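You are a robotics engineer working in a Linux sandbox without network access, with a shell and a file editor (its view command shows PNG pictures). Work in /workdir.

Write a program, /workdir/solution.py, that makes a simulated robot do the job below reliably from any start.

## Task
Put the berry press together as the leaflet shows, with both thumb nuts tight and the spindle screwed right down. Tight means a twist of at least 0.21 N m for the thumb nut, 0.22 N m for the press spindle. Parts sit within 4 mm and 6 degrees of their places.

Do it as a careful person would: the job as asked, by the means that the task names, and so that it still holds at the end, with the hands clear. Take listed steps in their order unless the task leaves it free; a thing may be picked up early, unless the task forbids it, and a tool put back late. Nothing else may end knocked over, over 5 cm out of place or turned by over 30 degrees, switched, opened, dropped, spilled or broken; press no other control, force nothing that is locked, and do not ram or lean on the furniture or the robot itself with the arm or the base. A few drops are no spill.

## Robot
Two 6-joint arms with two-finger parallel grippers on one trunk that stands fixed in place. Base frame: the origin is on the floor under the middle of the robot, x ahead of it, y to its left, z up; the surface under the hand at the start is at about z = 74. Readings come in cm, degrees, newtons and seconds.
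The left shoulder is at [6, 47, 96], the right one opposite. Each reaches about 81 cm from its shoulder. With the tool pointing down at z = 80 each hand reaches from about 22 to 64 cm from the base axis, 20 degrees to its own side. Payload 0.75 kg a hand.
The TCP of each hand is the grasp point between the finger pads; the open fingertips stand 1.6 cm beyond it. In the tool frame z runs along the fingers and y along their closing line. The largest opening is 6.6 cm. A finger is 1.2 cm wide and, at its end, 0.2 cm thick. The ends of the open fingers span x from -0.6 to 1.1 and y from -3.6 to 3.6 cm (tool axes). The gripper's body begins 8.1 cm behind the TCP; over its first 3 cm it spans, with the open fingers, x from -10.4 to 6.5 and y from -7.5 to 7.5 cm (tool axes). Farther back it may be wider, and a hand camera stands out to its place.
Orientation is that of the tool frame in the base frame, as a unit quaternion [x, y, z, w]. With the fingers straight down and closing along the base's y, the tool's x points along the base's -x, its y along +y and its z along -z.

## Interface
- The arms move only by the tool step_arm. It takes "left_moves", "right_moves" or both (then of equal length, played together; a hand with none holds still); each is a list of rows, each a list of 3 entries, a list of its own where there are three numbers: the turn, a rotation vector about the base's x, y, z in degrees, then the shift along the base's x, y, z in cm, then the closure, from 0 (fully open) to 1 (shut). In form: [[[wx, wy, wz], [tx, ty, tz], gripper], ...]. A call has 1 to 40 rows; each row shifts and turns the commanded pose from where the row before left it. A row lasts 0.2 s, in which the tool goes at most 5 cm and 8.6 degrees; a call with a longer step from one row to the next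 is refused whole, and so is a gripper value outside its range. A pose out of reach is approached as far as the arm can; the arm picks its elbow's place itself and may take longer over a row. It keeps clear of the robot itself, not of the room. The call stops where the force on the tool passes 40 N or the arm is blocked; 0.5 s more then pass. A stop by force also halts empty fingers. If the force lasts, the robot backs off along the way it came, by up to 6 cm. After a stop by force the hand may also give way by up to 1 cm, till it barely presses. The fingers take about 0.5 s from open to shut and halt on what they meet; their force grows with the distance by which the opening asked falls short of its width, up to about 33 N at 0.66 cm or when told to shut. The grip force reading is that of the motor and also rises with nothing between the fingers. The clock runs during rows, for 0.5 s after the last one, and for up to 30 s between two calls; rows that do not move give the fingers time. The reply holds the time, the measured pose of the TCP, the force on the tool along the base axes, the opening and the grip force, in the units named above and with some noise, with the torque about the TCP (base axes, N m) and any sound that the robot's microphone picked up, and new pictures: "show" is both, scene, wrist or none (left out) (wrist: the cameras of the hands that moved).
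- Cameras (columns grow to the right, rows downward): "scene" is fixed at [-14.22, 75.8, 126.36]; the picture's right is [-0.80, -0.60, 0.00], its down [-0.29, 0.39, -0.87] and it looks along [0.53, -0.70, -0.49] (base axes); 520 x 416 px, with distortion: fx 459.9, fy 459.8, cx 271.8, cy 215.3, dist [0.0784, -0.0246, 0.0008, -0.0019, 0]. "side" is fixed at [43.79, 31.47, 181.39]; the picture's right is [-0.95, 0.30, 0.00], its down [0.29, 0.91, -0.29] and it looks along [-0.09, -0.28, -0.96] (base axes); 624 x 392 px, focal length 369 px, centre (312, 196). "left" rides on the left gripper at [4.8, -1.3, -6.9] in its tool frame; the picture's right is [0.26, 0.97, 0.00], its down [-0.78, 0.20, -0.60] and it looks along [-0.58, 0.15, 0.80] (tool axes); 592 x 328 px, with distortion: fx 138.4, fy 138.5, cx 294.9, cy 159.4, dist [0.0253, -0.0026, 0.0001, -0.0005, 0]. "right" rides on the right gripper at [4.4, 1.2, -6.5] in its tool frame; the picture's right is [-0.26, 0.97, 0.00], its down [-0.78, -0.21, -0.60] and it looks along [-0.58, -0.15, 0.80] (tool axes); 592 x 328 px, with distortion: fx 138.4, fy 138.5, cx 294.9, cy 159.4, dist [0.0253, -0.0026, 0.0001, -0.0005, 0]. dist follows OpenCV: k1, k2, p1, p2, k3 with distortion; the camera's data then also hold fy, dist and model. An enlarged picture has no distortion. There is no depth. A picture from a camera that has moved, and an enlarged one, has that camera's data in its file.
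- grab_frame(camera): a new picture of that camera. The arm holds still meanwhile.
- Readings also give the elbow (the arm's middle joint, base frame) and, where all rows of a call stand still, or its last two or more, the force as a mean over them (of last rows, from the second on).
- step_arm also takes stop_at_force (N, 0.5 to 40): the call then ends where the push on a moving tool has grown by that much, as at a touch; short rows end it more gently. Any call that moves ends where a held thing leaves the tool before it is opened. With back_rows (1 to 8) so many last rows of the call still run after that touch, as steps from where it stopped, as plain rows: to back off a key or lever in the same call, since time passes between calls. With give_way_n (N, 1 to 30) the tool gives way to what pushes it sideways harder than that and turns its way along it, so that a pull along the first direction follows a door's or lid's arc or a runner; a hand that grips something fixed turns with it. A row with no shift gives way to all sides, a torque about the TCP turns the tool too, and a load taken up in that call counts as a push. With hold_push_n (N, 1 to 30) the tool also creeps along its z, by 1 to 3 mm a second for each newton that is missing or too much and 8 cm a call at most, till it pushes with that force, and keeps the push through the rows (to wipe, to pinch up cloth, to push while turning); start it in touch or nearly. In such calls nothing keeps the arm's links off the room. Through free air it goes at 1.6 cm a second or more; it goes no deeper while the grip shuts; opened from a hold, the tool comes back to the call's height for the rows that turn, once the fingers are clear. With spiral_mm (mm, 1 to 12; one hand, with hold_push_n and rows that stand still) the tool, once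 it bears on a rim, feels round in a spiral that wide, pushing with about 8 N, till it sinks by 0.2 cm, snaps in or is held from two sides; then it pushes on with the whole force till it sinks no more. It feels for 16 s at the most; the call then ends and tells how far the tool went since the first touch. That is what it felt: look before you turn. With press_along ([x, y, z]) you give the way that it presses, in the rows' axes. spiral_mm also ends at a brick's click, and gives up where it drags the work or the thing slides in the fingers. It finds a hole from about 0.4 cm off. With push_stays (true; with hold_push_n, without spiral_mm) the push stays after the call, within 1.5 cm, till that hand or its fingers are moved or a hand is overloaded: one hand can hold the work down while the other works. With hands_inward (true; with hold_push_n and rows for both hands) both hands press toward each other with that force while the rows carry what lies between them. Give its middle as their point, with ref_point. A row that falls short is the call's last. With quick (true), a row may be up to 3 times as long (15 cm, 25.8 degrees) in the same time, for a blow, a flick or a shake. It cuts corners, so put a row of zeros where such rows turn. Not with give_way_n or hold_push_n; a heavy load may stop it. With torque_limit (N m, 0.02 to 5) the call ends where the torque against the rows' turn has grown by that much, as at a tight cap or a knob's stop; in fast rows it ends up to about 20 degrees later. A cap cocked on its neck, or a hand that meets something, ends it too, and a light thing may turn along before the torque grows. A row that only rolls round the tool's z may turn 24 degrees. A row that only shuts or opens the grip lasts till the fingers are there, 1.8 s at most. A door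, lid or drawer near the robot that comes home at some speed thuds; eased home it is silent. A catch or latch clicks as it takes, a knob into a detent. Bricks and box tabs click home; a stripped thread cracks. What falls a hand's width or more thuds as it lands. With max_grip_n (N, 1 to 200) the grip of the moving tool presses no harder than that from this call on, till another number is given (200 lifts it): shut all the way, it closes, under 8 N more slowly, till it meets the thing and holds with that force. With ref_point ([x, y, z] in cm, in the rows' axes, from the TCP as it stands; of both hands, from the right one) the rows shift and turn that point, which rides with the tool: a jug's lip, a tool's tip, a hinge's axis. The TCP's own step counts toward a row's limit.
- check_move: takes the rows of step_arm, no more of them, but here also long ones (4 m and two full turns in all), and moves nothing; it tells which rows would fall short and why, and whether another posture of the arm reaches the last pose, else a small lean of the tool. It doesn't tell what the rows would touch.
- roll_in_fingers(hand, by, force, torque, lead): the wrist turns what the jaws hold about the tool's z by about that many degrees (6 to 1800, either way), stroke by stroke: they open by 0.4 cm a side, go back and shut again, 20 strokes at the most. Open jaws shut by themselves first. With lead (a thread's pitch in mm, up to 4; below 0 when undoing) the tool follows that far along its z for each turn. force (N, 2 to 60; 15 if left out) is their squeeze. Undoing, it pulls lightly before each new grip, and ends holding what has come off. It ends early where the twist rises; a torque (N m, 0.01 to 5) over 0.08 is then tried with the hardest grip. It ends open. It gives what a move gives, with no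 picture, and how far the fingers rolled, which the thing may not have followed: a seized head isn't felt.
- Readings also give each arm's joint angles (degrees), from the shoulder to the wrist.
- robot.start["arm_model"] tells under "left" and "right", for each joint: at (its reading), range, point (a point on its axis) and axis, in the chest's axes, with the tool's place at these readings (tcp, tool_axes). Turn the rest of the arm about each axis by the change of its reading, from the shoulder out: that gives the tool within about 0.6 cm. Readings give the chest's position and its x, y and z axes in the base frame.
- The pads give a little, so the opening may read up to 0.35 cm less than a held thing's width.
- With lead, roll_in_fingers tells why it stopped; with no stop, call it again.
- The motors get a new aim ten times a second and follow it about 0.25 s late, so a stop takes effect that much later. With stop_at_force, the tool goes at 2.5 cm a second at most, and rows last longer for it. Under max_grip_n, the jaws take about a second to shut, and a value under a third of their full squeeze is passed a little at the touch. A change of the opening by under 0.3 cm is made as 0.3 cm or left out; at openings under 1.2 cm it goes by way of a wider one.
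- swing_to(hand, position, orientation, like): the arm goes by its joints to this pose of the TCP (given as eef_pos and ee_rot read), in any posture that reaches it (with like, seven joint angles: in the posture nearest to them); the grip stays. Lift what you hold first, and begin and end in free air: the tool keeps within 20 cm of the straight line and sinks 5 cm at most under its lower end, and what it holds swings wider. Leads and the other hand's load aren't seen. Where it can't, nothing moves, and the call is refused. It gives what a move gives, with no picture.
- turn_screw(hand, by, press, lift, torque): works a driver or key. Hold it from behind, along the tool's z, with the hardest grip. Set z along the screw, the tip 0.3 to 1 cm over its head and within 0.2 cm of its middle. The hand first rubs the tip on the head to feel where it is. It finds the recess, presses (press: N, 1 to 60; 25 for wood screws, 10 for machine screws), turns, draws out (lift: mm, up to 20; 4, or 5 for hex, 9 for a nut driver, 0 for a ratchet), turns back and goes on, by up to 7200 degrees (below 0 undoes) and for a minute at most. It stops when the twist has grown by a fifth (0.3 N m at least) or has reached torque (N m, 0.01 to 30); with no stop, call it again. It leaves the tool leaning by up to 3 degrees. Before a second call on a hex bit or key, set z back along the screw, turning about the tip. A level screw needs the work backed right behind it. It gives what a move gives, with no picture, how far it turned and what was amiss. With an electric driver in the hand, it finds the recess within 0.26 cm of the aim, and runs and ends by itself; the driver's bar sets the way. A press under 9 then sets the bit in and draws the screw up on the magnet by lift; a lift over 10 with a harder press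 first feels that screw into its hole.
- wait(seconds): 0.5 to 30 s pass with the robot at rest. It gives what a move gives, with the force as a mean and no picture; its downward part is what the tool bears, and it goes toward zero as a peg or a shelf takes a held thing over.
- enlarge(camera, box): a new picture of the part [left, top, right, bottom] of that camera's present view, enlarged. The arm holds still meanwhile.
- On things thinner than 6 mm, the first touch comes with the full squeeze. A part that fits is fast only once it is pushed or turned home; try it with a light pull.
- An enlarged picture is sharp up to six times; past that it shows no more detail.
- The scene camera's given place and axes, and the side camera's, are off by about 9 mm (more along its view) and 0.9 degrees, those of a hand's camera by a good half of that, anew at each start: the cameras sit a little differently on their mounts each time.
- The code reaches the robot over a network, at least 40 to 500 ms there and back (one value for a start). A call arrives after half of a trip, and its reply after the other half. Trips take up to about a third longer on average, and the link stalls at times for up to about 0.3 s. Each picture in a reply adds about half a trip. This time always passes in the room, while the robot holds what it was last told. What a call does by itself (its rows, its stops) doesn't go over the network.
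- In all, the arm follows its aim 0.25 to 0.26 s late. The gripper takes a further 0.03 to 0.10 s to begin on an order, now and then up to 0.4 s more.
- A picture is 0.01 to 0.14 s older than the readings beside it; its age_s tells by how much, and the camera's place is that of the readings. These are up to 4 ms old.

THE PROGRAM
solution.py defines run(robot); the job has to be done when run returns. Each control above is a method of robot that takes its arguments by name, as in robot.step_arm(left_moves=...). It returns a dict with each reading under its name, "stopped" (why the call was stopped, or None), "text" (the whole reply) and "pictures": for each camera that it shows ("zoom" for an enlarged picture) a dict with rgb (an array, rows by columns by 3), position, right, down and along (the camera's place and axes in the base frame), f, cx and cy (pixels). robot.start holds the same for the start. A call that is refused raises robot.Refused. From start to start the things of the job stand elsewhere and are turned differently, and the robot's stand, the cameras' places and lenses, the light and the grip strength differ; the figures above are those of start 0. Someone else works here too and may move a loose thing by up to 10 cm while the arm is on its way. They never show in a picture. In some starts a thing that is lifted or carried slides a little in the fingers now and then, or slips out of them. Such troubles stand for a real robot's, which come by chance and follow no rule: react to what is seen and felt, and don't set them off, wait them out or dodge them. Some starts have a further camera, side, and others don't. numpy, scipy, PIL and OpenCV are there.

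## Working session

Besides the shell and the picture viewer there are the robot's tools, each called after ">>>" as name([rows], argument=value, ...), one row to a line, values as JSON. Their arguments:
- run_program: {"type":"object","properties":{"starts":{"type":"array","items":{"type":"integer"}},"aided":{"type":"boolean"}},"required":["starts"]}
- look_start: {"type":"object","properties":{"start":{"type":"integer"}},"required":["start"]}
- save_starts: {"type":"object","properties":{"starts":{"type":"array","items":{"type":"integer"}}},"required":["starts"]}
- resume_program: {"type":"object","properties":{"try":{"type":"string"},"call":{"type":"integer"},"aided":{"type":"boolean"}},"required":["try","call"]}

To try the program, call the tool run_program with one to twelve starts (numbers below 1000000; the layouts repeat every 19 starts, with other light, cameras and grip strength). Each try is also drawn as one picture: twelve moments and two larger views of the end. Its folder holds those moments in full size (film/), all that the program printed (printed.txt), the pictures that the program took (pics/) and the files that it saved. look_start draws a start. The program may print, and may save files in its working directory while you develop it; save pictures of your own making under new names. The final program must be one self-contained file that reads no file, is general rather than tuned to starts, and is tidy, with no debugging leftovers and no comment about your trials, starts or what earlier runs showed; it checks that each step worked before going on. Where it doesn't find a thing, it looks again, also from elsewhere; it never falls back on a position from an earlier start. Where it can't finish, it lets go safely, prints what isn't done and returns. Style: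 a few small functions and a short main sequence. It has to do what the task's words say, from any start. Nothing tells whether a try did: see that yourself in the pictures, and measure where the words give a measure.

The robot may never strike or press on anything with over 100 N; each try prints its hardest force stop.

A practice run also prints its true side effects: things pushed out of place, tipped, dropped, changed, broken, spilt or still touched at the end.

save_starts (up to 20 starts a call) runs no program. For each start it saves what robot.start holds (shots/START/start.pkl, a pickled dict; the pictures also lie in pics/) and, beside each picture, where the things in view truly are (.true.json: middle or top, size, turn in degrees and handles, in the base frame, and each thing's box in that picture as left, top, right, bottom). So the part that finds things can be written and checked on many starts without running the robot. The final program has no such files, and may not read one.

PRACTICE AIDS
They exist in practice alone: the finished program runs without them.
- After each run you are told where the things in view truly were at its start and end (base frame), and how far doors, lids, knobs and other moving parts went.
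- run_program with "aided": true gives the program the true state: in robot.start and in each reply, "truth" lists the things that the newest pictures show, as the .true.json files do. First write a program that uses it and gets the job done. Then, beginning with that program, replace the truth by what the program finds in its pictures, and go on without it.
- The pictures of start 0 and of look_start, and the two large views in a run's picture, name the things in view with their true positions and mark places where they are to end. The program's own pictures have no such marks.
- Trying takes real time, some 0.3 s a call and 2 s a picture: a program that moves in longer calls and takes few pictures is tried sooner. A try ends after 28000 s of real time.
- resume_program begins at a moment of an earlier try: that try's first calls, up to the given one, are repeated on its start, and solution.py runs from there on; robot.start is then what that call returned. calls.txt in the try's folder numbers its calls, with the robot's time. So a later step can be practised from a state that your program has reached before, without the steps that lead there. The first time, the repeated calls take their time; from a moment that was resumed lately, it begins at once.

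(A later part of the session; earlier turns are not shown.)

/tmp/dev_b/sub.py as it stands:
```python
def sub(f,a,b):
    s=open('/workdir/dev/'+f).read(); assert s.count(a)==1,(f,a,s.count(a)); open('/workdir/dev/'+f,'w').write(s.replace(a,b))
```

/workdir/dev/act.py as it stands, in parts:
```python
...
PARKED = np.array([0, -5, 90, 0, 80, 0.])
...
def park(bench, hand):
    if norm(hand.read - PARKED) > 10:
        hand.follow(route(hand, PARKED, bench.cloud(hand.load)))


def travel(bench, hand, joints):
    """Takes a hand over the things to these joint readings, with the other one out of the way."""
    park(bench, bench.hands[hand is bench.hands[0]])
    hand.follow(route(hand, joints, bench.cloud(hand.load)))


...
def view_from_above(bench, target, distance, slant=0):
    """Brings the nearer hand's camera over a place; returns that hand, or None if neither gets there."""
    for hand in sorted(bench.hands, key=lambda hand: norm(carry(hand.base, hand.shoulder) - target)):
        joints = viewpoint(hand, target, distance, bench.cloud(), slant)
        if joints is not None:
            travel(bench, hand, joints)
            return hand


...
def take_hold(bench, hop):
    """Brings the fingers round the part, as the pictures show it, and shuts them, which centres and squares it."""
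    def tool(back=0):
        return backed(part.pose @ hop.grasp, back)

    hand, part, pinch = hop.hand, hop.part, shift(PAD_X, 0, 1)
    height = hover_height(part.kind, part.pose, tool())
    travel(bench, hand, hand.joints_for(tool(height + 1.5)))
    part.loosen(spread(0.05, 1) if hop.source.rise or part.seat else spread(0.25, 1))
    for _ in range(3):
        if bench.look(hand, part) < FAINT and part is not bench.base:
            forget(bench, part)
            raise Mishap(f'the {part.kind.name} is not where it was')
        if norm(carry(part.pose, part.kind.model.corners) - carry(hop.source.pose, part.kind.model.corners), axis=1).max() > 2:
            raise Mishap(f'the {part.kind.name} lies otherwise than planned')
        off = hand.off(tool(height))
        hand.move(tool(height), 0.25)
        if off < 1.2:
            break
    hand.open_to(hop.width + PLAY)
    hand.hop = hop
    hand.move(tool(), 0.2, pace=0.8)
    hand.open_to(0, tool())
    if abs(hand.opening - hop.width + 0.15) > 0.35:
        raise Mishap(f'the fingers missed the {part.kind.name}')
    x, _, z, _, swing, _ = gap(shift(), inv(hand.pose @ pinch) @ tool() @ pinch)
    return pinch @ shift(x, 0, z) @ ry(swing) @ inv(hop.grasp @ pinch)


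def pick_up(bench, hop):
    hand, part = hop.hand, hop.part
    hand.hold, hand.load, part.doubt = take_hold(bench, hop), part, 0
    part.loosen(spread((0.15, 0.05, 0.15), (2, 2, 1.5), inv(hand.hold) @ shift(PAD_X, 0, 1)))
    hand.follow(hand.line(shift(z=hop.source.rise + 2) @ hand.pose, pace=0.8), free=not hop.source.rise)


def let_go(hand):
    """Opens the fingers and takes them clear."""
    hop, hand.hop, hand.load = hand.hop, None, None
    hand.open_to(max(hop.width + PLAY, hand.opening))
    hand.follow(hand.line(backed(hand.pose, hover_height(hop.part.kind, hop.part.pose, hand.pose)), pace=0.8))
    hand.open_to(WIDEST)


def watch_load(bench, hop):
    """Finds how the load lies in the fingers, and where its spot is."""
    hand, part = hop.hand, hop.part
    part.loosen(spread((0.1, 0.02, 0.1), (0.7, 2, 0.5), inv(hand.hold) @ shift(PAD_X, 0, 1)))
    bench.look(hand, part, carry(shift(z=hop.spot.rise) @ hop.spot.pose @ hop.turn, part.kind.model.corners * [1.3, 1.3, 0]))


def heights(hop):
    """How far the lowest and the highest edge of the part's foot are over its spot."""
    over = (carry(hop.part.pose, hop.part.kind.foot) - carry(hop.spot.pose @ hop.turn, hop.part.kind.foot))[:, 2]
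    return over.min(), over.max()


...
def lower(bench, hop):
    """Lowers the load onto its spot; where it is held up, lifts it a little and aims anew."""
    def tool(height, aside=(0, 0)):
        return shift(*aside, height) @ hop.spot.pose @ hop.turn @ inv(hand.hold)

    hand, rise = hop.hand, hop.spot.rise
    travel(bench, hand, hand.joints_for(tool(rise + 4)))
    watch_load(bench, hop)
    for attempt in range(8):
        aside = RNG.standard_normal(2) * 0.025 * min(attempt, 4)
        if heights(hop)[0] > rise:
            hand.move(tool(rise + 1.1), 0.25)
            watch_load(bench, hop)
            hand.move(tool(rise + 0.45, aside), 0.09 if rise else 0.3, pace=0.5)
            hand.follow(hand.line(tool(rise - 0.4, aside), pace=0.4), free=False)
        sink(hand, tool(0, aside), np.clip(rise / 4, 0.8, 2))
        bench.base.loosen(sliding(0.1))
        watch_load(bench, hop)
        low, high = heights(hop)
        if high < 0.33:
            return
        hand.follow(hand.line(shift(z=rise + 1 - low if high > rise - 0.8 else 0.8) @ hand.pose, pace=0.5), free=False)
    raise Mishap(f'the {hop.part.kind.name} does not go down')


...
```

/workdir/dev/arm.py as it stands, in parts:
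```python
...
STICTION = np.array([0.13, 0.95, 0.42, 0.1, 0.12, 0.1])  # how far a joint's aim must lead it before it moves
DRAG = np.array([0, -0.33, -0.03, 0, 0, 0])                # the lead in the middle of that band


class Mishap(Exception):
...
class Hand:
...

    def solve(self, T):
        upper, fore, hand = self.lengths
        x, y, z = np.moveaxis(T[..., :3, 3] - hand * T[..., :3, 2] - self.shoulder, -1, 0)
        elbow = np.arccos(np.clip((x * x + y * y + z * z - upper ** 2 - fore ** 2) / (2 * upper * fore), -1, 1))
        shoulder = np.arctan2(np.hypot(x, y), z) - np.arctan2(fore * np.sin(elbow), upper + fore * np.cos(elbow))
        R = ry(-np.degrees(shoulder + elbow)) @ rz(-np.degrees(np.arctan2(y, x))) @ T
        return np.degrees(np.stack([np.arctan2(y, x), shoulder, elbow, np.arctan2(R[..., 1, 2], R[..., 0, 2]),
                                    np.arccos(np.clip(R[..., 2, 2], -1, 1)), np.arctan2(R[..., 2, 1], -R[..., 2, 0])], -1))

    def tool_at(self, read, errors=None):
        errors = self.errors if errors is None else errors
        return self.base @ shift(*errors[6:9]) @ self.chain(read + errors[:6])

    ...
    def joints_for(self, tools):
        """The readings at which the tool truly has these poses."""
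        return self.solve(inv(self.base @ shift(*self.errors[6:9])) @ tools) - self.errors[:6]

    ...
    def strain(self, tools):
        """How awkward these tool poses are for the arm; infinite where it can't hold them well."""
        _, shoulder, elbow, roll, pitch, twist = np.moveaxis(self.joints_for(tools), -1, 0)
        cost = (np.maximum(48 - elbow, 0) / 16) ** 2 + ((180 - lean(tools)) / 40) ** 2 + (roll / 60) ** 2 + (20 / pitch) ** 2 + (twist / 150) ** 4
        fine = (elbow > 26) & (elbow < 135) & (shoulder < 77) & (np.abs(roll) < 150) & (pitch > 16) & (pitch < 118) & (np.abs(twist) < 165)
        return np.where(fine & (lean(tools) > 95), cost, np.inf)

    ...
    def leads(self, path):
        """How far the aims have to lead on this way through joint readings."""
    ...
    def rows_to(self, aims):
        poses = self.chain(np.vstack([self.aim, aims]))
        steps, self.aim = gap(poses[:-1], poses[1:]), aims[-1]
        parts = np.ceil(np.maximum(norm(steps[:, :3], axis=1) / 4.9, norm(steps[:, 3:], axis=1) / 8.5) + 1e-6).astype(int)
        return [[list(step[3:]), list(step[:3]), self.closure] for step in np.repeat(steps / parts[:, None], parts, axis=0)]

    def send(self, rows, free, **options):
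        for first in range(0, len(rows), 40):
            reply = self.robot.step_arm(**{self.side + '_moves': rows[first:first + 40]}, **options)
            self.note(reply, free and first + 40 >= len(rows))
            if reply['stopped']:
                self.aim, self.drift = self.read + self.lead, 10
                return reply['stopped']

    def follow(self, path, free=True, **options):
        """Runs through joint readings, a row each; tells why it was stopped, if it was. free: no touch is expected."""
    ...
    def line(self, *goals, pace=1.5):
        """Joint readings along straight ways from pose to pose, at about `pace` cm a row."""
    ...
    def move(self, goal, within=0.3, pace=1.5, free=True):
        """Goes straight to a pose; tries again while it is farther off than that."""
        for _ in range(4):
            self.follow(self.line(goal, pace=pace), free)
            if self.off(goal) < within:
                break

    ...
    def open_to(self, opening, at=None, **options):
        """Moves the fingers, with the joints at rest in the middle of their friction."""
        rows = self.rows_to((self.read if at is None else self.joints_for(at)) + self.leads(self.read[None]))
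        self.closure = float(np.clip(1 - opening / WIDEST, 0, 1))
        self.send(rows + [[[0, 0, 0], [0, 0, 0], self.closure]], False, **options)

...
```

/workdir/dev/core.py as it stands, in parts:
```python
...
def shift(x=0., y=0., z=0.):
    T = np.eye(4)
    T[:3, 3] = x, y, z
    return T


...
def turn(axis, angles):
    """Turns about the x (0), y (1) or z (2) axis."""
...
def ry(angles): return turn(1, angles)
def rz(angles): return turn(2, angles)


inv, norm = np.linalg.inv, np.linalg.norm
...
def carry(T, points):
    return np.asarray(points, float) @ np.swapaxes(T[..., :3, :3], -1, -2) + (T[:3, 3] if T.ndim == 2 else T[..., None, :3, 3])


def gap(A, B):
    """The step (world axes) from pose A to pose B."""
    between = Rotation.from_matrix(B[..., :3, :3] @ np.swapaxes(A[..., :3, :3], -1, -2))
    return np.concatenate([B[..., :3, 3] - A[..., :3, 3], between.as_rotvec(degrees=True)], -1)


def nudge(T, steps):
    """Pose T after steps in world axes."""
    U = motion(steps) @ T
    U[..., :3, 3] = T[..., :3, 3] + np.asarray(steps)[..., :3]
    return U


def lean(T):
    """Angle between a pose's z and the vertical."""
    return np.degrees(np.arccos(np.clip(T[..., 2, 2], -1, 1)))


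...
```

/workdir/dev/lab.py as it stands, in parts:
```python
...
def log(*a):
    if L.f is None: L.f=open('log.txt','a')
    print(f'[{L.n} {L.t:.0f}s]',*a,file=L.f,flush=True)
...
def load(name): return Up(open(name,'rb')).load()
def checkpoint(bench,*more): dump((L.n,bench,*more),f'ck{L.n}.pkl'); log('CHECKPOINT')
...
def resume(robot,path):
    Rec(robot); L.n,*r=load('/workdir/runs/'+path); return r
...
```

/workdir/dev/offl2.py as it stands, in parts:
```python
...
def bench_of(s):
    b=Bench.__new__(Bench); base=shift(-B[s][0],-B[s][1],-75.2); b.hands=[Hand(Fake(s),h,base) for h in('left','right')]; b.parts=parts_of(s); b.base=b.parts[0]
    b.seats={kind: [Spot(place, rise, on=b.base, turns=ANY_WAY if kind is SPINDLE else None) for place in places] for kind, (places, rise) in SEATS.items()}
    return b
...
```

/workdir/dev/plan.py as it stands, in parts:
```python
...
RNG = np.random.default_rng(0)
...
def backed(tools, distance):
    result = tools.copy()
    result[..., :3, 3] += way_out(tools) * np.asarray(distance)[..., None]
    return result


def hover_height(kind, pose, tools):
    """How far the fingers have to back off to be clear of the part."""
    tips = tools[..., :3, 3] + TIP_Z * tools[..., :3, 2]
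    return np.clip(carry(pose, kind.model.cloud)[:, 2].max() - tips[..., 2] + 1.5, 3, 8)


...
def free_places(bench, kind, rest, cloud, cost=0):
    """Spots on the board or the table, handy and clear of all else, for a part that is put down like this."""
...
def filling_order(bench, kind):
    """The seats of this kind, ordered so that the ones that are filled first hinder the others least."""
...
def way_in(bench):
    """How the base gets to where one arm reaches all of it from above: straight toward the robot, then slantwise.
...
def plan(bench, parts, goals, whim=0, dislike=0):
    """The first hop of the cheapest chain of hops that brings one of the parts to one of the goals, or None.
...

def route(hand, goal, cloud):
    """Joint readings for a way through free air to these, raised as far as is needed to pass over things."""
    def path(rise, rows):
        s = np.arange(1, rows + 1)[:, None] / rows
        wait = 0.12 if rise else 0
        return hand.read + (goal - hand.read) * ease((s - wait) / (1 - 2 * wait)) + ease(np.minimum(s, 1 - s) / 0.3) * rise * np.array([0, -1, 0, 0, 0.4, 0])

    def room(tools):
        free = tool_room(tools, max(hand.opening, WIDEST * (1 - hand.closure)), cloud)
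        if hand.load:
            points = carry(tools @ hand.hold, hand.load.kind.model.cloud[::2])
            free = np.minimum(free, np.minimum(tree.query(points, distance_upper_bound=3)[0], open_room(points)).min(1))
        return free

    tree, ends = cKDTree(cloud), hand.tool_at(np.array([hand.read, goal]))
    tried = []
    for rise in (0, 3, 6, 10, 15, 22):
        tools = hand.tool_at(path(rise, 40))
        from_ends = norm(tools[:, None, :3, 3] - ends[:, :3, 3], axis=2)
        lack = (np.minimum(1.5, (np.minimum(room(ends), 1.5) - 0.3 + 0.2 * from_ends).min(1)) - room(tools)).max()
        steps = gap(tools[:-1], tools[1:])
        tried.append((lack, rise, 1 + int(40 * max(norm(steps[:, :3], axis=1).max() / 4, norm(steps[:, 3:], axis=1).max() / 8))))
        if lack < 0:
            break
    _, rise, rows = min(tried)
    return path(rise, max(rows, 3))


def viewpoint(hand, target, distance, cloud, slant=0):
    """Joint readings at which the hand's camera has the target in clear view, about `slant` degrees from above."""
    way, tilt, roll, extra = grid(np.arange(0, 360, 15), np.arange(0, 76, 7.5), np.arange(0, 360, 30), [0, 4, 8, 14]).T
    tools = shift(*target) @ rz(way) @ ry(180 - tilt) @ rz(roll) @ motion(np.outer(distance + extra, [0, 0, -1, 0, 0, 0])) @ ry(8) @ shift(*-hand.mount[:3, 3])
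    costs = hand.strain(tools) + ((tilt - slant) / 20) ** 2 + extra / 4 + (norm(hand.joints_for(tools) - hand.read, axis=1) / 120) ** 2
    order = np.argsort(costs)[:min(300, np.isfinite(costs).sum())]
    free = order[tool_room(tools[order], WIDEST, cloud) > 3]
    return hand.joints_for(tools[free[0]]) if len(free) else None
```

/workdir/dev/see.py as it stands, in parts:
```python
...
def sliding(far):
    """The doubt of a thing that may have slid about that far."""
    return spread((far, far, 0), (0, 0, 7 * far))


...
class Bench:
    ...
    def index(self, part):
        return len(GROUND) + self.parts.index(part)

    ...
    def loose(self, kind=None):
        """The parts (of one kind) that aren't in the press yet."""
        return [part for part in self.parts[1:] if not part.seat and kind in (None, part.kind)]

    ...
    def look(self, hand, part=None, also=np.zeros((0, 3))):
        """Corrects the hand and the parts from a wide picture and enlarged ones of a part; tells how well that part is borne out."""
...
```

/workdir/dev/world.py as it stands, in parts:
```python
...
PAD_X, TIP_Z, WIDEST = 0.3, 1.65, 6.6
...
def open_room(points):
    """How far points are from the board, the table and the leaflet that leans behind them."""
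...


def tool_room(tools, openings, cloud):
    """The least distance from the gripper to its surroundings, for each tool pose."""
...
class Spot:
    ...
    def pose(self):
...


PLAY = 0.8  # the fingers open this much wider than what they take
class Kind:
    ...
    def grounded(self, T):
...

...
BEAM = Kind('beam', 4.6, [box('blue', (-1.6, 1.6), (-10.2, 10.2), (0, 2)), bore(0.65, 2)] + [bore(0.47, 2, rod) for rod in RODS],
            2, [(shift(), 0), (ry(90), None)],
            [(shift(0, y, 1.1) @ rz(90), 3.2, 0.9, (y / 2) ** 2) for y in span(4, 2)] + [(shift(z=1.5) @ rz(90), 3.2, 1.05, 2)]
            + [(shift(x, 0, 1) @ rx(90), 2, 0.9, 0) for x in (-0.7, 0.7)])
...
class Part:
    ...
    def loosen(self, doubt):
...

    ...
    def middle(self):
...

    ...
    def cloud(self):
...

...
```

```bash
cd /workdir/dev; cp -r /workdir/dev /workdir/dev_bak_0100; python - <<'P'
from sub import sub
# joint limits
sub('arm.py','''DRAG = np.array([0, -0.33, -0.03, 0, 0, 0])                # the lead in the middle of that band
''','''DRAG = np.array([0, -0.33, -0.03, 0, 0, 0])                # the lead in the middle of that band
LIMITS = np.array([[-150, -60, 10, -170, 8, -172], [150, 79, 150, 170, 123, 172]])
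''')
sub('arm.py','''    def solve(self, T):''','''    def solve(self, T, least_bend=0):''')
sub('arm.py','''(2 * upper * fore), -1, 1))''','''(2 * upper * fore), -1, np.cos(np.radians(least_bend))))''')
sub('arm.py','''        """The readings at which the tool truly has these poses."""
        return self.solve(inv(self.base @ shift(*self.errors[6:9])) @ tools) - self.errors[:6]''','''        """The readings at which the tool truly has these poses, or comes as near as it can."""
        return np.clip(self.solve(inv(self.base @ shift(*self.errors[6:9])) @ tools, 18 + self.errors[2]) - self.errors[:6], *LIMITS)''')
s=open('plan.py').read()
a=s.index('def route('); b=s.index('def viewpoint(')
s=s[:a]+'''def route(hand, goal, cloud):
    """Joint readings for a way through free air to these: straight up as far as is needed, across and down; slowly where it is narrow."""
    def raised(joints, level):
        tool = hand.tool_at(joints)
        return hand.joints_for(shift(z=np.clip(level - carry(tool, lowest)[:, 2].min(), 0, 22)) @ tool)

    def room(tools):
        free = tool_room(tools, max(hand.opening, WIDEST * (1 - hand.closure)), cloud)
        if hand.load:
            points = carry(tools @ hand.hold, hand.load.kind.model.cloud[::2])
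            free = np.minimum(free, np.minimum(tree.query(points, distance_upper_bound=5)[0], open_room(points)).min(1))
        return free

    tree, tried = cKDTree(cloud), []
    lowest = carry(hand.hold, hand.load.kind.model.corners) if hand.load else [[0, 0, TIP_Z]]
    for level in (0, 5, 8, 12, 15, 20, 25):
        stops = [hand.read, raised(hand.read, level), raised(goal, level), goal]
        path = np.vstack([hand.read] + [np.linspace(a, b, 2 + int(norm((b - a) / [1.5, 1.5, 2.5, 5, 4, 6])))[1:] for a, b in zip(stops, stops[1:])])
        tools = hand.tool_at(path)
        steps, free = gap(tools[:-1], tools[1:]), np.minimum(room(tools), 5)
        aside = np.r_[0, np.cumsum(norm(steps * [1, 1, 0.2, 0.1, 0.1, 0.1], axis=1))]
        wanted = np.minimum(np.minimum(free[0] + 0.3 * aside, free[-1] + 0.3 * (aside[-1] - aside)) - 0.3, 2.5)
        tried.append((max((wanted - free).max(), 0) + level / 100, len(tried), path, steps, free))
        if (free >= wanted).all():
            break
    _, _, path, steps, free = min(tried)
    lengths = np.maximum(norm(steps[:, :3], axis=1), norm(steps[:, 3:], axis=1) / 2) + 1e-6
    done = np.cumsum(lengths) - lengths / 2
    paces = np.minimum(np.clip(0.5 + free[1:], 1, 4), np.sqrt(0.2 + 1.5 * np.minimum(done, lengths.sum() - done)))
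    rows = np.r_[0, np.cumsum(lengths / paces)]
    marks = np.linspace(0, rows[-1], 3 + int(rows[-1]))[1:]
    return np.transpose([np.interp(marks, rows, joint) for joint in path.T])


'''+s[b:]
open('plan.py','w').write(s)
sub('act.py','''    hand.follow(hand.line(backed(hand.pose, hover_height(hop.part.kind, hop.part.pose, hand.pose)), pace=0.8))
    hand.open_to(WIDEST)
''','''    hand.follow(hand.line(backed(hand.pose, hover_height(hop.part.kind, hop.part.pose, hand.pose)), pace=0.8))
''')
sub('act.py','''    travel(bench, hand, hand.joints_for(tool(height + 1.5)))
    part.loosen''','''    if hand.opening > hop.width + PLAY + 0.3:
        hand.open_to(hop.width + PLAY)
    travel(bench, hand, hand.joints_for(tool(height + 1.5)))
    if hand.opening < hop.width + PLAY - 0.15:
        hand.open_to(hop.width + PLAY)
    part.loosen''')
sub('act.py','''    hand.open_to(hop.width + PLAY)
    hand.hop = hop
''','''    hand.hop = hop
''')
P
cat offl2.py; cat e7.py; ls ../runs/030_start1/*.pkl ../runs/030_start4/*.pkl ../runs/030_start9/*.pkl | tr '\n' ' '
```

```text
import os; os.environ['OMP_NUM_THREADS']=os.environ['OPENBLAS_NUM_THREADS']='1'
from offl import *
from see import *
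class Fake:
    def __init__(s,n): s.start=pickle.load(open(f'/workdir/shots/{n}/start.pkl','rb'))
def parts_of(s):
    out=[Part(BASE,shift(),0)]
    for t in truth(s):
        k=KIND[t['name']]; c=np.array(t['centre'])-[*B[s],75.2]; R=rz(t['yaw']+(90 if k in(HOOP,BEAM) else 0))
        if k is SPINDLE and t['tilt']: R=R@rx(t['tilt'])
        elif t['tilt']: R=(rx(t['tilt']*-np.sign(c[1])) if abs(c[1])>38 else ry(-t['tilt']))@R
        out.append(Part(k,shift(*c)@R@shift(*-k.model.middle),0))
    return out
def bench_of(s):
    b=Bench.__new__(Bench); base=shift(-B[s][0],-B[s][1],-75.2); b.hands=[Hand(Fake(s),h,base) for h in('left','right')]; b.parts=parts_of(s); b.base=b.parts[0]
    b.seats={kind: [Spot(place, rise, on=b.base, turns=ANY_WAY if kind is SPINDLE else None) for place in places] for kind, (places, rise) in SEATS.items()}
    return b
def tell(hop):
    if hop is None: return ' NONE'
    part=hop.part; u,v=part.pose@hop.grasp,(hop.spot.pose@hop.turn)@hop.grasp; q=hop.hand.joints_for(v)
    return f" {hop.hand.side[0].upper()}{hop.width*10:.0f}/{180-lean(u):.0f}"+(f">{180-lean(v):.0f}" if abs(lean(u)-lean(v))>3 else '')+(f"e{q[2]:.0f}" if q[2]<33 else '')+(f"p{q[4]:.0f}" if q[4]<25 else '')
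if __name__=='__main__':
 only=[a for a in sys.argv[1:] if not a.isdigit()]
 for s in (int(a) for a in sys.argv[1:] if a.isdigit()):
    t0=time.time(); b=bench_of(s); stops,blockers,way=way_in(b); line=f'{s} {B[s]} {stops[0]} {stops[1]}'
    for p in blockers:
        hop=plan(b,[p],free_places(b,p.kind,p.kind.parks[0][0] if lean(p.pose)<60 or p.kind is not BEAM else BEAM.grounded(ry(45)),np.vstack([b.cloud(p),np.c_[way,np.ones(len(way))]]),0)); line+=' '+p.kind.name+tell(hop)
        if hop: p.pose=hop.spot.pose@hop.turn
    def slide(place,within):
        t=''
        for _ in range(6):
            if norm(place-b.base.pose[:2,3])<within: break
            hop,w=plan_slide(b,place); t+=tell(hop)+f'{w[:2]}'
            if not hop: break
            for p in b.riders(b.base): p.pose=shift(*w)@p.pose
        return t
    line+=' BASE'+slide(stops[0],1)+slide(stops[1],1)
    for kind,seats in b.seats.items():
        if not only or kind.name in only:
          line+=f' {kind.name.upper()}:'
          for seat in filling_order(b,kind):
            for n in range(5):
              parts=b.loose(kind); goals=[seat]
              if kind is BEAM and lean(parts[0].pose)>60: goals=free_places(b,BEAM,BEAM.grounded(ry(45)),b.cloud(*parts),0)
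              hop=plan(b,parts,goals); line+=tell(hop)
              if hop is None: break
              part=hop.part; part.pose=(hop.spot.pose@hop.turn)
              if hop.spot is seat: part.seat=hop.spot; line+=f'#{seats.index(hop.spot)}'; break
              elif hop.spot in goals: part.pose=shift(*part.middle[:2])@rz(np.degrees(np.arctan2(-part.pose[0,1],part.pose[1,1])))
        for x,p in zip([x for x in seats if not any(p.seat is x for p in b.parts)],b.loose(kind)): p.seat,p.pose=x,x.pose
    line+=' BACK'+slide(np.zeros(2),4)
    print(line,f'{time.time()-t0:.0f}s',flush=True)
def jac(hand):
    T=hand.chain(hand.read+np.vstack([np.zeros(6),np.eye(6)/100]))
    g=gap(np.repeat(T[:1],6,0),T[1:])*100   # per degree: cm, deg
    return np.c_[g[:,:3]/100*np.degrees(1),g[:,3:]]  # per rad: m, rad
@guarded
def run(robot):
    bench,=resume(robot,'027_start14/ck69.pkl')
    base=bench.base; way=np.array([-5.,0,0])
    forward=unit(carry(BASE.grasps,[[PAD_X,0,1]])[:,0]*[1,1,0])*np.where(BASE.widths,1,-1)[:,None]@base.pose[:3,:3].T
    hop=plan(bench,[base],[Spot(shift(*way)@base.pose)],dislike=(np.degrees(np.arccos(np.clip(forward@unit(way),-1,1)))/15)**2)
    hold=take_hold(bench,hop); hand=hop.hand; checkpoint(bench,hop,hold)
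    start=hand.pose; rec=[]
    for d in [(-1,0,0),(-2,0,0),(0,0,0),(1,0,0),(2,0,0),(0,0,0),(0,1,0),(0,2,0),(0,0,0),(0,-1,0),(0,-2,0),(0,0,0),(0,0,1),(0,0,-1),(0,0,-2),(0,0,0),(-1,0,0),(-2,0,-.5),(-3,0,-1),(-4,0,-1.5),(-5,0,-2),(-6,0,-2)]:
        q=hand.joints_for(shift(*d)@start)
        hand.send(hand.rows_to(np.linspace(hand.aim,q,4)[1:])+[[[0,0,0],[0,0,0],hand.closure]]*3,False)
        tau=jac(hand)@np.r_[hand.force,hand.torque]; rec.append((hand.aim,hand.read,hand.force,hand.torque,tau))
        log(d,gap(start,hand.pose),'F',hand.force,'dq',hand.aim-hand.read,'tau',tau,hand.opening)
    pickle.dump(rec,open('rec.pkl','wb'))
    bench.look(hand,base)
../runs/030_start1/ck119.pkl ../runs/030_start1/ck155.pkl ../runs/030_start1/ck189.pkl ../runs/030_start1/ck223.pkl ../runs/030_start1/ck260.pkl ../runs/030_start1/ck291.pkl ../runs/030_start1/ck326.pkl ../runs/030_start1/ck361.pkl ../runs/030_start1/ck430.pkl ../runs/030_start1/ck467.pkl ../runs/030_start1/ck500.pkl ../runs/030_start1/ck541.pkl ../runs/030_start1/ck588.pkl ../runs/030_start1/ck73.pkl ../runs/030_start1/ck765.pkl ../runs/030_start1/ck96.pkl ../runs/030_start4/ck115.pkl ../runs/030_start4/ck147.pkl ../runs/030_start4/ck180.pkl ../runs/030_start4/ck214.pkl ../runs/030_start4/ck249.pkl ../runs/030_start4/ck283.pkl ../runs/030_start4/ck316.pkl ../runs/030_start4/ck349.pkl ../runs/030_start4/ck421.pkl ../runs/030_start4/ck454.pkl ../runs/030_start4/ck504.pkl ../runs/030_start4/ck545.pkl ../runs/030_start4/ck57.pkl ../runs/030_start4/ck80.pkl ../runs/030_start4/ck933.pkl ../runs/030_start9/ck152.pkl ../runs/030_start9/ck199.pkl ../runs/030_start9/ck234.pkl ../runs/030_start9/ck269.pkl ../runs/030_start9/ck338.pkl ../runs/030_start9/ck38.pkl ../runs/030_start9/ck410.pkl ../runs/030_start9/ck477.pkl ../runs/030_start9/ck510.pkl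 ../runs/030_start9/ck546.pkl ../runs/030_start9/ck593.pkl ../runs/030_start9/ck662.pkl ../runs/030_start9/ck735.pkl ../runs/030_start9/ck83.pkl 
```

```bash
cd /workdir/dev; cat > offl8.py <<'P'
import offl2; from offl2 import *
import plan as P
STAT=[]
def go(b,hand,goal,tag):
    t=time.time(); cloud=b.cloud(hand.load); path=route(hand,goal,cloud); t=time.time()-t
    dense=np.vstack([np.linspace(a,c,4)[1:] for a,c in zip(np.vstack([hand.read,path]),path)]); tools=hand.tool_at(dense)
    free=tool_room(tools,hand.opening,cloud)
    if hand.load:
        pts=carry(tools@hand.hold,hand.load.kind.model.cloud); free=np.minimum(free,np.minimum(cKDTree(cloud).query(pts)[0],open_room(pts)).min(1))
    STAT.append(f'{tag}:{len(path)}r {free.min():.1f}/{min(free[0],free[-1]):.1f} {t:.1f}s' + ('!!!' if free.min()<min(free[0],free[-1],1.2)-.3 else ''))
    hand.read=goal
def do(b,hop):
    hand,part=hop.hand,hop.part; other=b.hands[hand is b.hands[0]]
    if norm(other.read-PARKED)>10: go(b,other,PARKED,'park')
    tool=part.pose@hop.grasp; hand.opening=hop.width+PLAY; hand.closure=1-hand.opening/WIDEST
    go(b,hand,hand.joints_for(backed(tool,hover_height(part.kind,part.pose,tool)+1.5)),part.kind.name[:2])
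    hand.load,hand.hold=part,inv(hop.grasp); hand.read=hand.joints_for(shift(z=hop.source.rise+2)@tool); hand.closure=1; hand.opening=hop.width
    tool=hop.spot.pose@hop.turn@hop.grasp
    go(b,hand,hand.joints_for(shift(z=hop.spot.rise+4)@tool),'>'); hand.load=None; part.pose=hop.spot.pose@hop.turn
    hand.opening=hop.width+PLAY; hand.closure=1-hand.opening/WIDEST; hand.read=hand.joints_for(backed(tool,hover_height(part.kind,part.pose,tool)))
from act import PARKED
for s in map(int,sys.argv[1:]):
    b=bench_of(s); stops,blockers,way=way_in(b); STAT.clear()
    for p in blockers:
        hop=plan(b,[p],free_places(b,p.kind,p.kind.parks[0][0] if lean(p.pose)<60 or p.kind is not BEAM else BEAM.grounded(ry(45)),np.vstack([b.cloud(p),np.c_[way,np.ones(len(way))]]),0)); do(b,hop)
    b.base.pose=shift(*stops[1])
    for kind,seats in b.seats.items():
          for seat in filling_order(b,kind):
            for n in range(5):
              parts=b.loose(kind); goals=[seat]
              if kind is BEAM and lean(parts[0].pose)>60: goals=free_places(b,BEAM,BEAM.grounded(ry(45)),b.cloud(*parts),0)
              hop=plan(b,parts,goals)
              if hop is None: STAT.append('NONE'); break
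              do(b,hop); part=hop.part
              if hop.spot is seat: part.seat=hop.spot; break
              elif hop.spot in goals: part.pose=shift(*part.middle[:2])@rz(np.degrees(np.arctan2(-part.pose[0,1],part.pose[1,1])))
    print(s,' | '.join(STAT),flush=True)
P
(python offl8.py 2 &  python offl8.py 14; wait)
```

```text
14 park:16r 27.5/28.1 0.0s | be:16r 5.0/5.0 0.0s | >:21r 2.3/2.3 0.0s | st:19r 3.8/3.8 0.0s | >:12r 2.3/2.3 0.0s | st:13r 3.2/3.2 0.0s | >:17r 0.6/0.6 0.0s | st:21r 0.3/0.3 0.0s | >:26r 2.4/2.4 0.0s | st:13r 3.2/3.2 0.0s | >:19r 0.6/0.6 0.0s | st:17r 0.9/0.9 0.0s | >:21r 0.6/0.6 0.0s | st:18r 2.2/2.2 0.0s | >:19r 0.6/0.6 0.0s | st:17r 4.6/4.6 0.0s | >:22r 0.6/0.6 0.1s | st:14r 2.6/3.4 0.0s | >:25r 0.6/0.6 0.0s | park:19r 3.5/3.5 0.0s | ho:16r 4.7/4.7 0.0s | >:18r 2.3/2.3 0.1s | ra:22r 6.2/6.2 0.0s | >:37r 2.2/2.2 0.1s | park:32r 1.3/1.3 0.0s | po:16r 5.8/5.8 0.0s | >:15r 2.2/2.2 0.0s | po:18r 1.2/1.2 0.0s | >:14r 2.2/2.2 0.0s | be:20r 1.4/1.4 0.0s | >:18r 2.1/2.3 0.0s | park:18r 6.4/7.5 0.0s | nu:16r 5.3/5.3 0.0s | >:18r 2.3/2.3 0.0s | nu:22r 1.3/1.3 0.0s | >:33r 0.6/1.0 0.1s!!! | park:34r 0.6/1.1 0.1s!!! | nu:33r 0.0/0.1 0.1s | >:28r -0.0/0.4 0.1s!!! | park:15r 19.3/19.3 0.0s | sp:17r 4.0/4.0 0.0s | >:24r 2.2/2.2 0.0s | sp:15r 1.1/1.1 0.0s | >:34r 2.3/2.3 0.1s
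2 park:15r 30.4/30.9 0.0s | st:13r 6.2/6.2 0.0s | >:17r 2.4/2.4 0.0s | park:20r 5.1/6.7 0.0s | st:20r 6.1/6.9 0.0s | >:18r 2.3/2.3 0.0s | park:18r 2.6/2.6 0.0s | st:14r 1.4/1.4 0.0s | >:40r 0.6/0.6 0.1s | st:33r 1.2/1.2 0.0s | >:14r 2.4/2.4 0.0s | park:20r 5.1/6.7 0.0s | st:20r 5.1/11.2 0.0s | >:20r 2.3/2.3 0.0s | park:17r 2.3/2.3 0.0s | st:15r 6.2/6.2 0.0s | >:21r 2.4/2.4 0.0s | park:20r 7.2/9.9 0.0s | st:20r 6.4/11.2 0.0s | >:19r 0.6/0.6 0.0s | park:17r 1.2/1.2 0.0s | st:14r 6.2/6.2 0.0s | >:21r 2.4/2.4 0.0s | park:20r 7.2/9.9 0.0s | st:20r 6.4/11.1 0.0s | >:20r 0.6/0.6 0.0s | park:17r 2.1/2.1 0.0s | st:18r 2.3/2.3 0.0s | >:20r 0.6/0.6 0.1s | st:20r 1.1/1.1 0.0s | >:18r 2.4/2.4 0.0s | park:20r 7.2/9.9 0.0s | st:20r 6.4/11.1 0.0s | >:12r 0.6/0.6 0.0s | park:18r 4.3/4.3 0.0s | st:15r 10.1/10.1 0.0s | >:18r 2.4/2.4 0.0s | park:20r 7.2/9.9 0.0s | st:20r 6.2/11.2 0.0s | >:14r 0.6/0.6 0.0s | ho:23r 2.7/3.0 0.0s | >:16r 1.7/1.7 0.1s | ra:21r 4.9/4.9 0.0s | >:29r 2.3/2.3 0.1s | park:17r 2.4/3.6 0.0s | po:17r 4.8/5.1 0.0s | >:13r 2.3/2.3 0.0s | po:15r 1.2/1.2 0.0s | >:16r 2.3/2.3 0.1s | park:21r 1.2/1.2 0.0s | po:18r 5.7/5.7 0.0s | >:13r 2.3/2.3 0.0s | be:19r 1.6/1.6 0.0s | >:15r 2.3/2.3 0.1s | nu:22r 1.9/1.9 0.0s | >:25r 2.3/2.4 0.0s | nu:19r 1.8/1.8 0.0s | >:13r 2.3/2.3 0.0s | sp:24r 4.0/4.0 0.0s | >:37r 0.8/0.8 0.1s | sp:21r 1.8/1.8 0.0s | >:40r 1.8/2.4 0.1s
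```

```bash
cd /workdir/dev; python - <<'P'
from sub import sub
sub('plan.py','''def route(hand, goal, cloud):''','''def clearance(hand, tools, cloud):
    """How much room (5 at the most) the gripper and its load have at these poses."""
    free = tool_room(tools, max(hand.opening, WIDEST * (1 - hand.closure)), cloud)
    if hand.load:
        points = carry(tools @ hand.hold, hand.load.kind.model.cloud[::2])
        free = np.minimum(free, np.minimum(cKDTree(cloud).query(points, distance_upper_bound=5)[0], open_room(points)).min(1))
    return np.minimum(free, 5)


def route(hand, goal, cloud):''')
sub('plan.py','''    def room(tools):
        free = tool_room(tools, max(hand.opening, WIDEST * (1 - hand.closure)), cloud)
        if hand.load:
            points = carry(tools @ hand.hold, hand.load.kind.model.cloud[::2])
            free = np.minimum(free, np.minimum(tree.query(points, distance_upper_bound=5)[0], open_room(points)).min(1))
        return free

    tree, tried = cKDTree(cloud), []
    lowest = carry(hand.hold, hand.load.kind.model.corners) if hand.load else [[0, 0, TIP_Z]]
''','''    tried, lowest = [], carry(hand.hold, hand.load.kind.model.corners) if hand.load else [[0, 0, TIP_Z]]
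''')
sub('plan.py','np.minimum(room(tools), 5)','clearance(hand, tools, cloud)')
sub('plan.py','''"""Joint readings at which the hand's camera has the target''','''"""A tool pose at which the hand's camera has the target''')
sub('plan.py','return hand.joints_for(tools[free[0]]) if len(free) else None','return tools[free[0]] if len(free) else None')
sub('act.py','''def travel(bench, hand, joints):
    """Takes a hand over the things to these joint readings, with the other one out of the way."""
    park(bench, bench.hands[hand is bench.hands[0]])
    hand.follow(route(hand, joints, bench.cloud(hand.load)))
''','''def travel(bench, hand, tool):
    """Takes a hand to a pose, or to somewhat above it where it is too narrow to go there without a look. The other hand makes way."""
    park(bench, bench.hands[hand is bench.hands[0]])
    cloud, rises = bench.cloud(hand.load), np.arange(0, 9, 1.)
    tools = nudge(tool, np.outer(rises, [0, 0, 1, 0, 0, 0]))
    worth = np.minimum(clearance(hand, tools, cloud), 2) - rises / 15 - 2 * np.isinf(hand.strain(tools))
    hand.follow(route(hand, hand.joints_for(tools[worth.argmax()]), cloud))
''')
sub('act.py','''        joints = viewpoint(hand, target, distance, bench.cloud(), slant)
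        if joints is not None:
            travel(bench, hand, joints)''','''        tool = viewpoint(hand, target, distance, bench.cloud(), slant)
        if tool is not None:
            travel(bench, hand, tool)''')
sub('act.py','travel(bench, hand, hand.joints_for(tool(height + 1.5)))','travel(bench, hand, tool(height + 1.5))')
sub('act.py','travel(bench, hand, hand.joints_for(tool(rise + 4)))','travel(bench, hand, tool(rise + 4))')
P
cat > e9.py <<'P'
def wig(hand,bottom,name,depth=1.5,n=24):
    foot=(bottom@hand.hold); z0=hand.load.pose[2,3]-foot[2,3]
    k=np.arange(1,n+1); ramp=np.minimum(k/6,1)*np.minimum((n-k)/3,1); down=z0-(z0-2.05+depth)*np.minimum(k/(n*.8),1)
    st=np.zeros((n,6)); st[:,2]=down
    c=lambda p,ph=0:np.cos(2*np.pi*k/p+ph)*ramp
    if 'c' in name: r=.2 if 'c1' in name else .45; st[:,0]=r*c(5); st[:,1]=r*c(5,np.pi/2); st[:,5]=5*r*c(7)
    if 'r' in name: a=1.5 if 'r1' in name else 3; st[:,3]=a*.4*c(6); st[:,4]=a*c(6,np.pi/2)
    if 'y' in name: st[:,5]=2*c(4)
    tools=nudge(foot,st)@inv(hand.hold); path=hand.joints_for(tools)
    if 'n' in name:
        lead=hand.leads(hand.joints_for(shift(z=-1)@hand.pose)[None]); hand.send(hand.rows_to(path+lead)+[[[0,0,0],[0,0,0],hand.closure]]*2,False)
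    else: hand.follow(path,free=False)
@guarded
def run(robot):
    bench,=resume(robot,'030_start1/ck588.pkl')
    hop=plan(bench,bench.loose(BEAM),bench.seats[BEAM]); pick_up(bench,hop); hand=hop.hand; rise=hop.spot.rise
    def tool(h,e=np.zeros(6)): return nudge(shift(z=h)@hop.spot.pose@hop.turn,e)@inv(hand.hold)
    travel(bench,hand,tool(rise+4)); watch_load(bench,hop)
    def enter():
        for _ in range(4):
            hand.move(tool(rise+1.1),.25); watch_load(bench,hop); hand.move(tool(rise+.45),.09,pace=.5)
            hand.follow(hand.line(tool(2.5),pace=.4),free=False)
            if heights(hop)[1]<3.2: return
    enter(); watch_load(bench,hop); checkpoint(bench,hop)
    res={}
    for rep in range(6):
        e=RNG.standard_normal(6)*[.12,.12,0,.4,.4,.5]
        for name in ['-','c1','c2','c1n','c2n','r1','r2','r2n','y','c1r1']:
            hand.follow(hand.line(tool(2.4,e),pace=.5),free=False)
            z0=heights(hop)[0]
            wig(hand,tool(0,e),name); z=heights(hop)[0]
            log('TRIAL',name,e,f'{z0:.2f}->{z:.2f}',hand.force); res.setdefault(name,[]).append(round(z,1) if z0>2.05 else None)
        hand.follow(hand.line(tool(2.4),pace=.5),free=False); bench.base.loosen(sliding(.2)); watch_load(bench,hop)
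    for k,v in res.items(): print(k,[x and float(x) for x in v])
P
cd ..; ./build.sh core.py world.py arm.py plan.py see.py act.py lab.py e9.py && python solution.py
```

```text
(no output)
```

>>> resume_program(try="030_start1", call=588, aided=true)

```text
start 1: the program ran to its end; ended at 1368 s after 169 calls; force stops 0; side effects: press beam is still touched; picture: runs/031_start1/film.png
truly, at the start (base frame, cm): oak stave middle [37.5, 19.0, 79.3], turned -90.0 degrees; oak stave middle [37.5, 24.5, 79.3], turned -90.0 degrees; oak stave middle [37.5, 30.0, 79.3], turned -90.0 degrees; oak stave middle [37.5, 35.5, 79.3], turned -90.0 degrees; oak stave middle [44.5, 19.0, 79.3], turned -90.0 degrees; oak stave middle [44.5, 24.5, 79.3], turned -90.0 degrees; oak stave middle [44.5, 30.0, 79.3], turned -90.0 degrees; oak stave middle [44.5, 35.5, 79.3], turned -90.0 degrees; basket hoop middle [40.5, -18.5, 76.0], turned -90.0 degrees; press ram middle [37.2, -30.8, 79.9], turned 46.0 degrees; press beam middle [30.2, 4.3, 76.2], turned -93.0 degrees; hollow post middle [52.5, 22.0, 80.7], turned -90.0 degrees; hollow post middle [52.5, 30.0, 80.7], turned -90.0 degrees; thumb nut middle [25.0, -12.4, 75.3], turned 88.0 degrees; thumb nut middle [24.6, -30.8, 75.0], turned -88.0 degrees; press spindle middle [46.2, -29.6, 76.3], turned 161.0 degrees
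truly, at the end (base frame, cm): oak stave middle [33.5, 5.5, 81.3], turned -179.0 degrees; oak stave middle [42.5, 5.6, 81.3], turned -179.0 degrees; oak stave middle [34.8, 2.3, 81.3], turned -135.0 degrees; oak stave middle [34.8, 8.7, 81.3], turned 136.0 degrees; oak stave middle [37.9, 10.0, 81.3], turned 91.0 degrees; oak stave middle [41.1, 8.7, 81.3], turned -134.0 degrees; oak stave middle [38.0, 1.0, 81.3], turned -89.0 degrees; oak stave middle [41.2, 2.4, 81.3], turned -44.0 degrees; basket hoop middle [38.0, 5.5, 84.4], turned 91.0 degrees; press ram middle [38.0, 5.5, 81.9], turned 17.0 degrees; press beam middle [38.1, 5.4, 91.9], turned -89.0 degrees; hollow post middle [38.0, -3.0, 82.7], turned -141.0 degrees; hollow post middle [37.9, 14.1, 82.7], turned -142.0 degrees; thumb nut middle [24.9, -12.3, 75.1], turned 83.0 degrees; thumb nut middle [24.5, -30.8, 75.0], turned -86.0 degrees; press spindle middle [46.2, -29.5, 76.3], turned 161.0 degrees
- [0.9, 1.0, 0.9, 2.0, 1.3, 1.2]
c1 [0.7, 1.0, 0.8, 1.9, 1.1, None]
c2 [0.8, 0.8, 0.9, 1.1, 1.1, None]
c1n [0.4, 0.7, 0.6, 0.7, 0.7, 2.0]
c2n [np.float64(-0.0), 1.2, 0.4, 0.1, 0.2, 2.0]
r1 [1.8, None, 1.1, 1.4, 1.1, 2.0]
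r2 [0.8, None, 1.1, 0.9, 1.0, 1.9]
r2n [0.3, 1.2, 1.2, 0.7, 1.3, 0.4]
y [0.4, None, 1.8, 1.9, None, 1.9]
c1r1 [1.0, 1.0, 1.1, 0.9, 1.1, 1.8]
```

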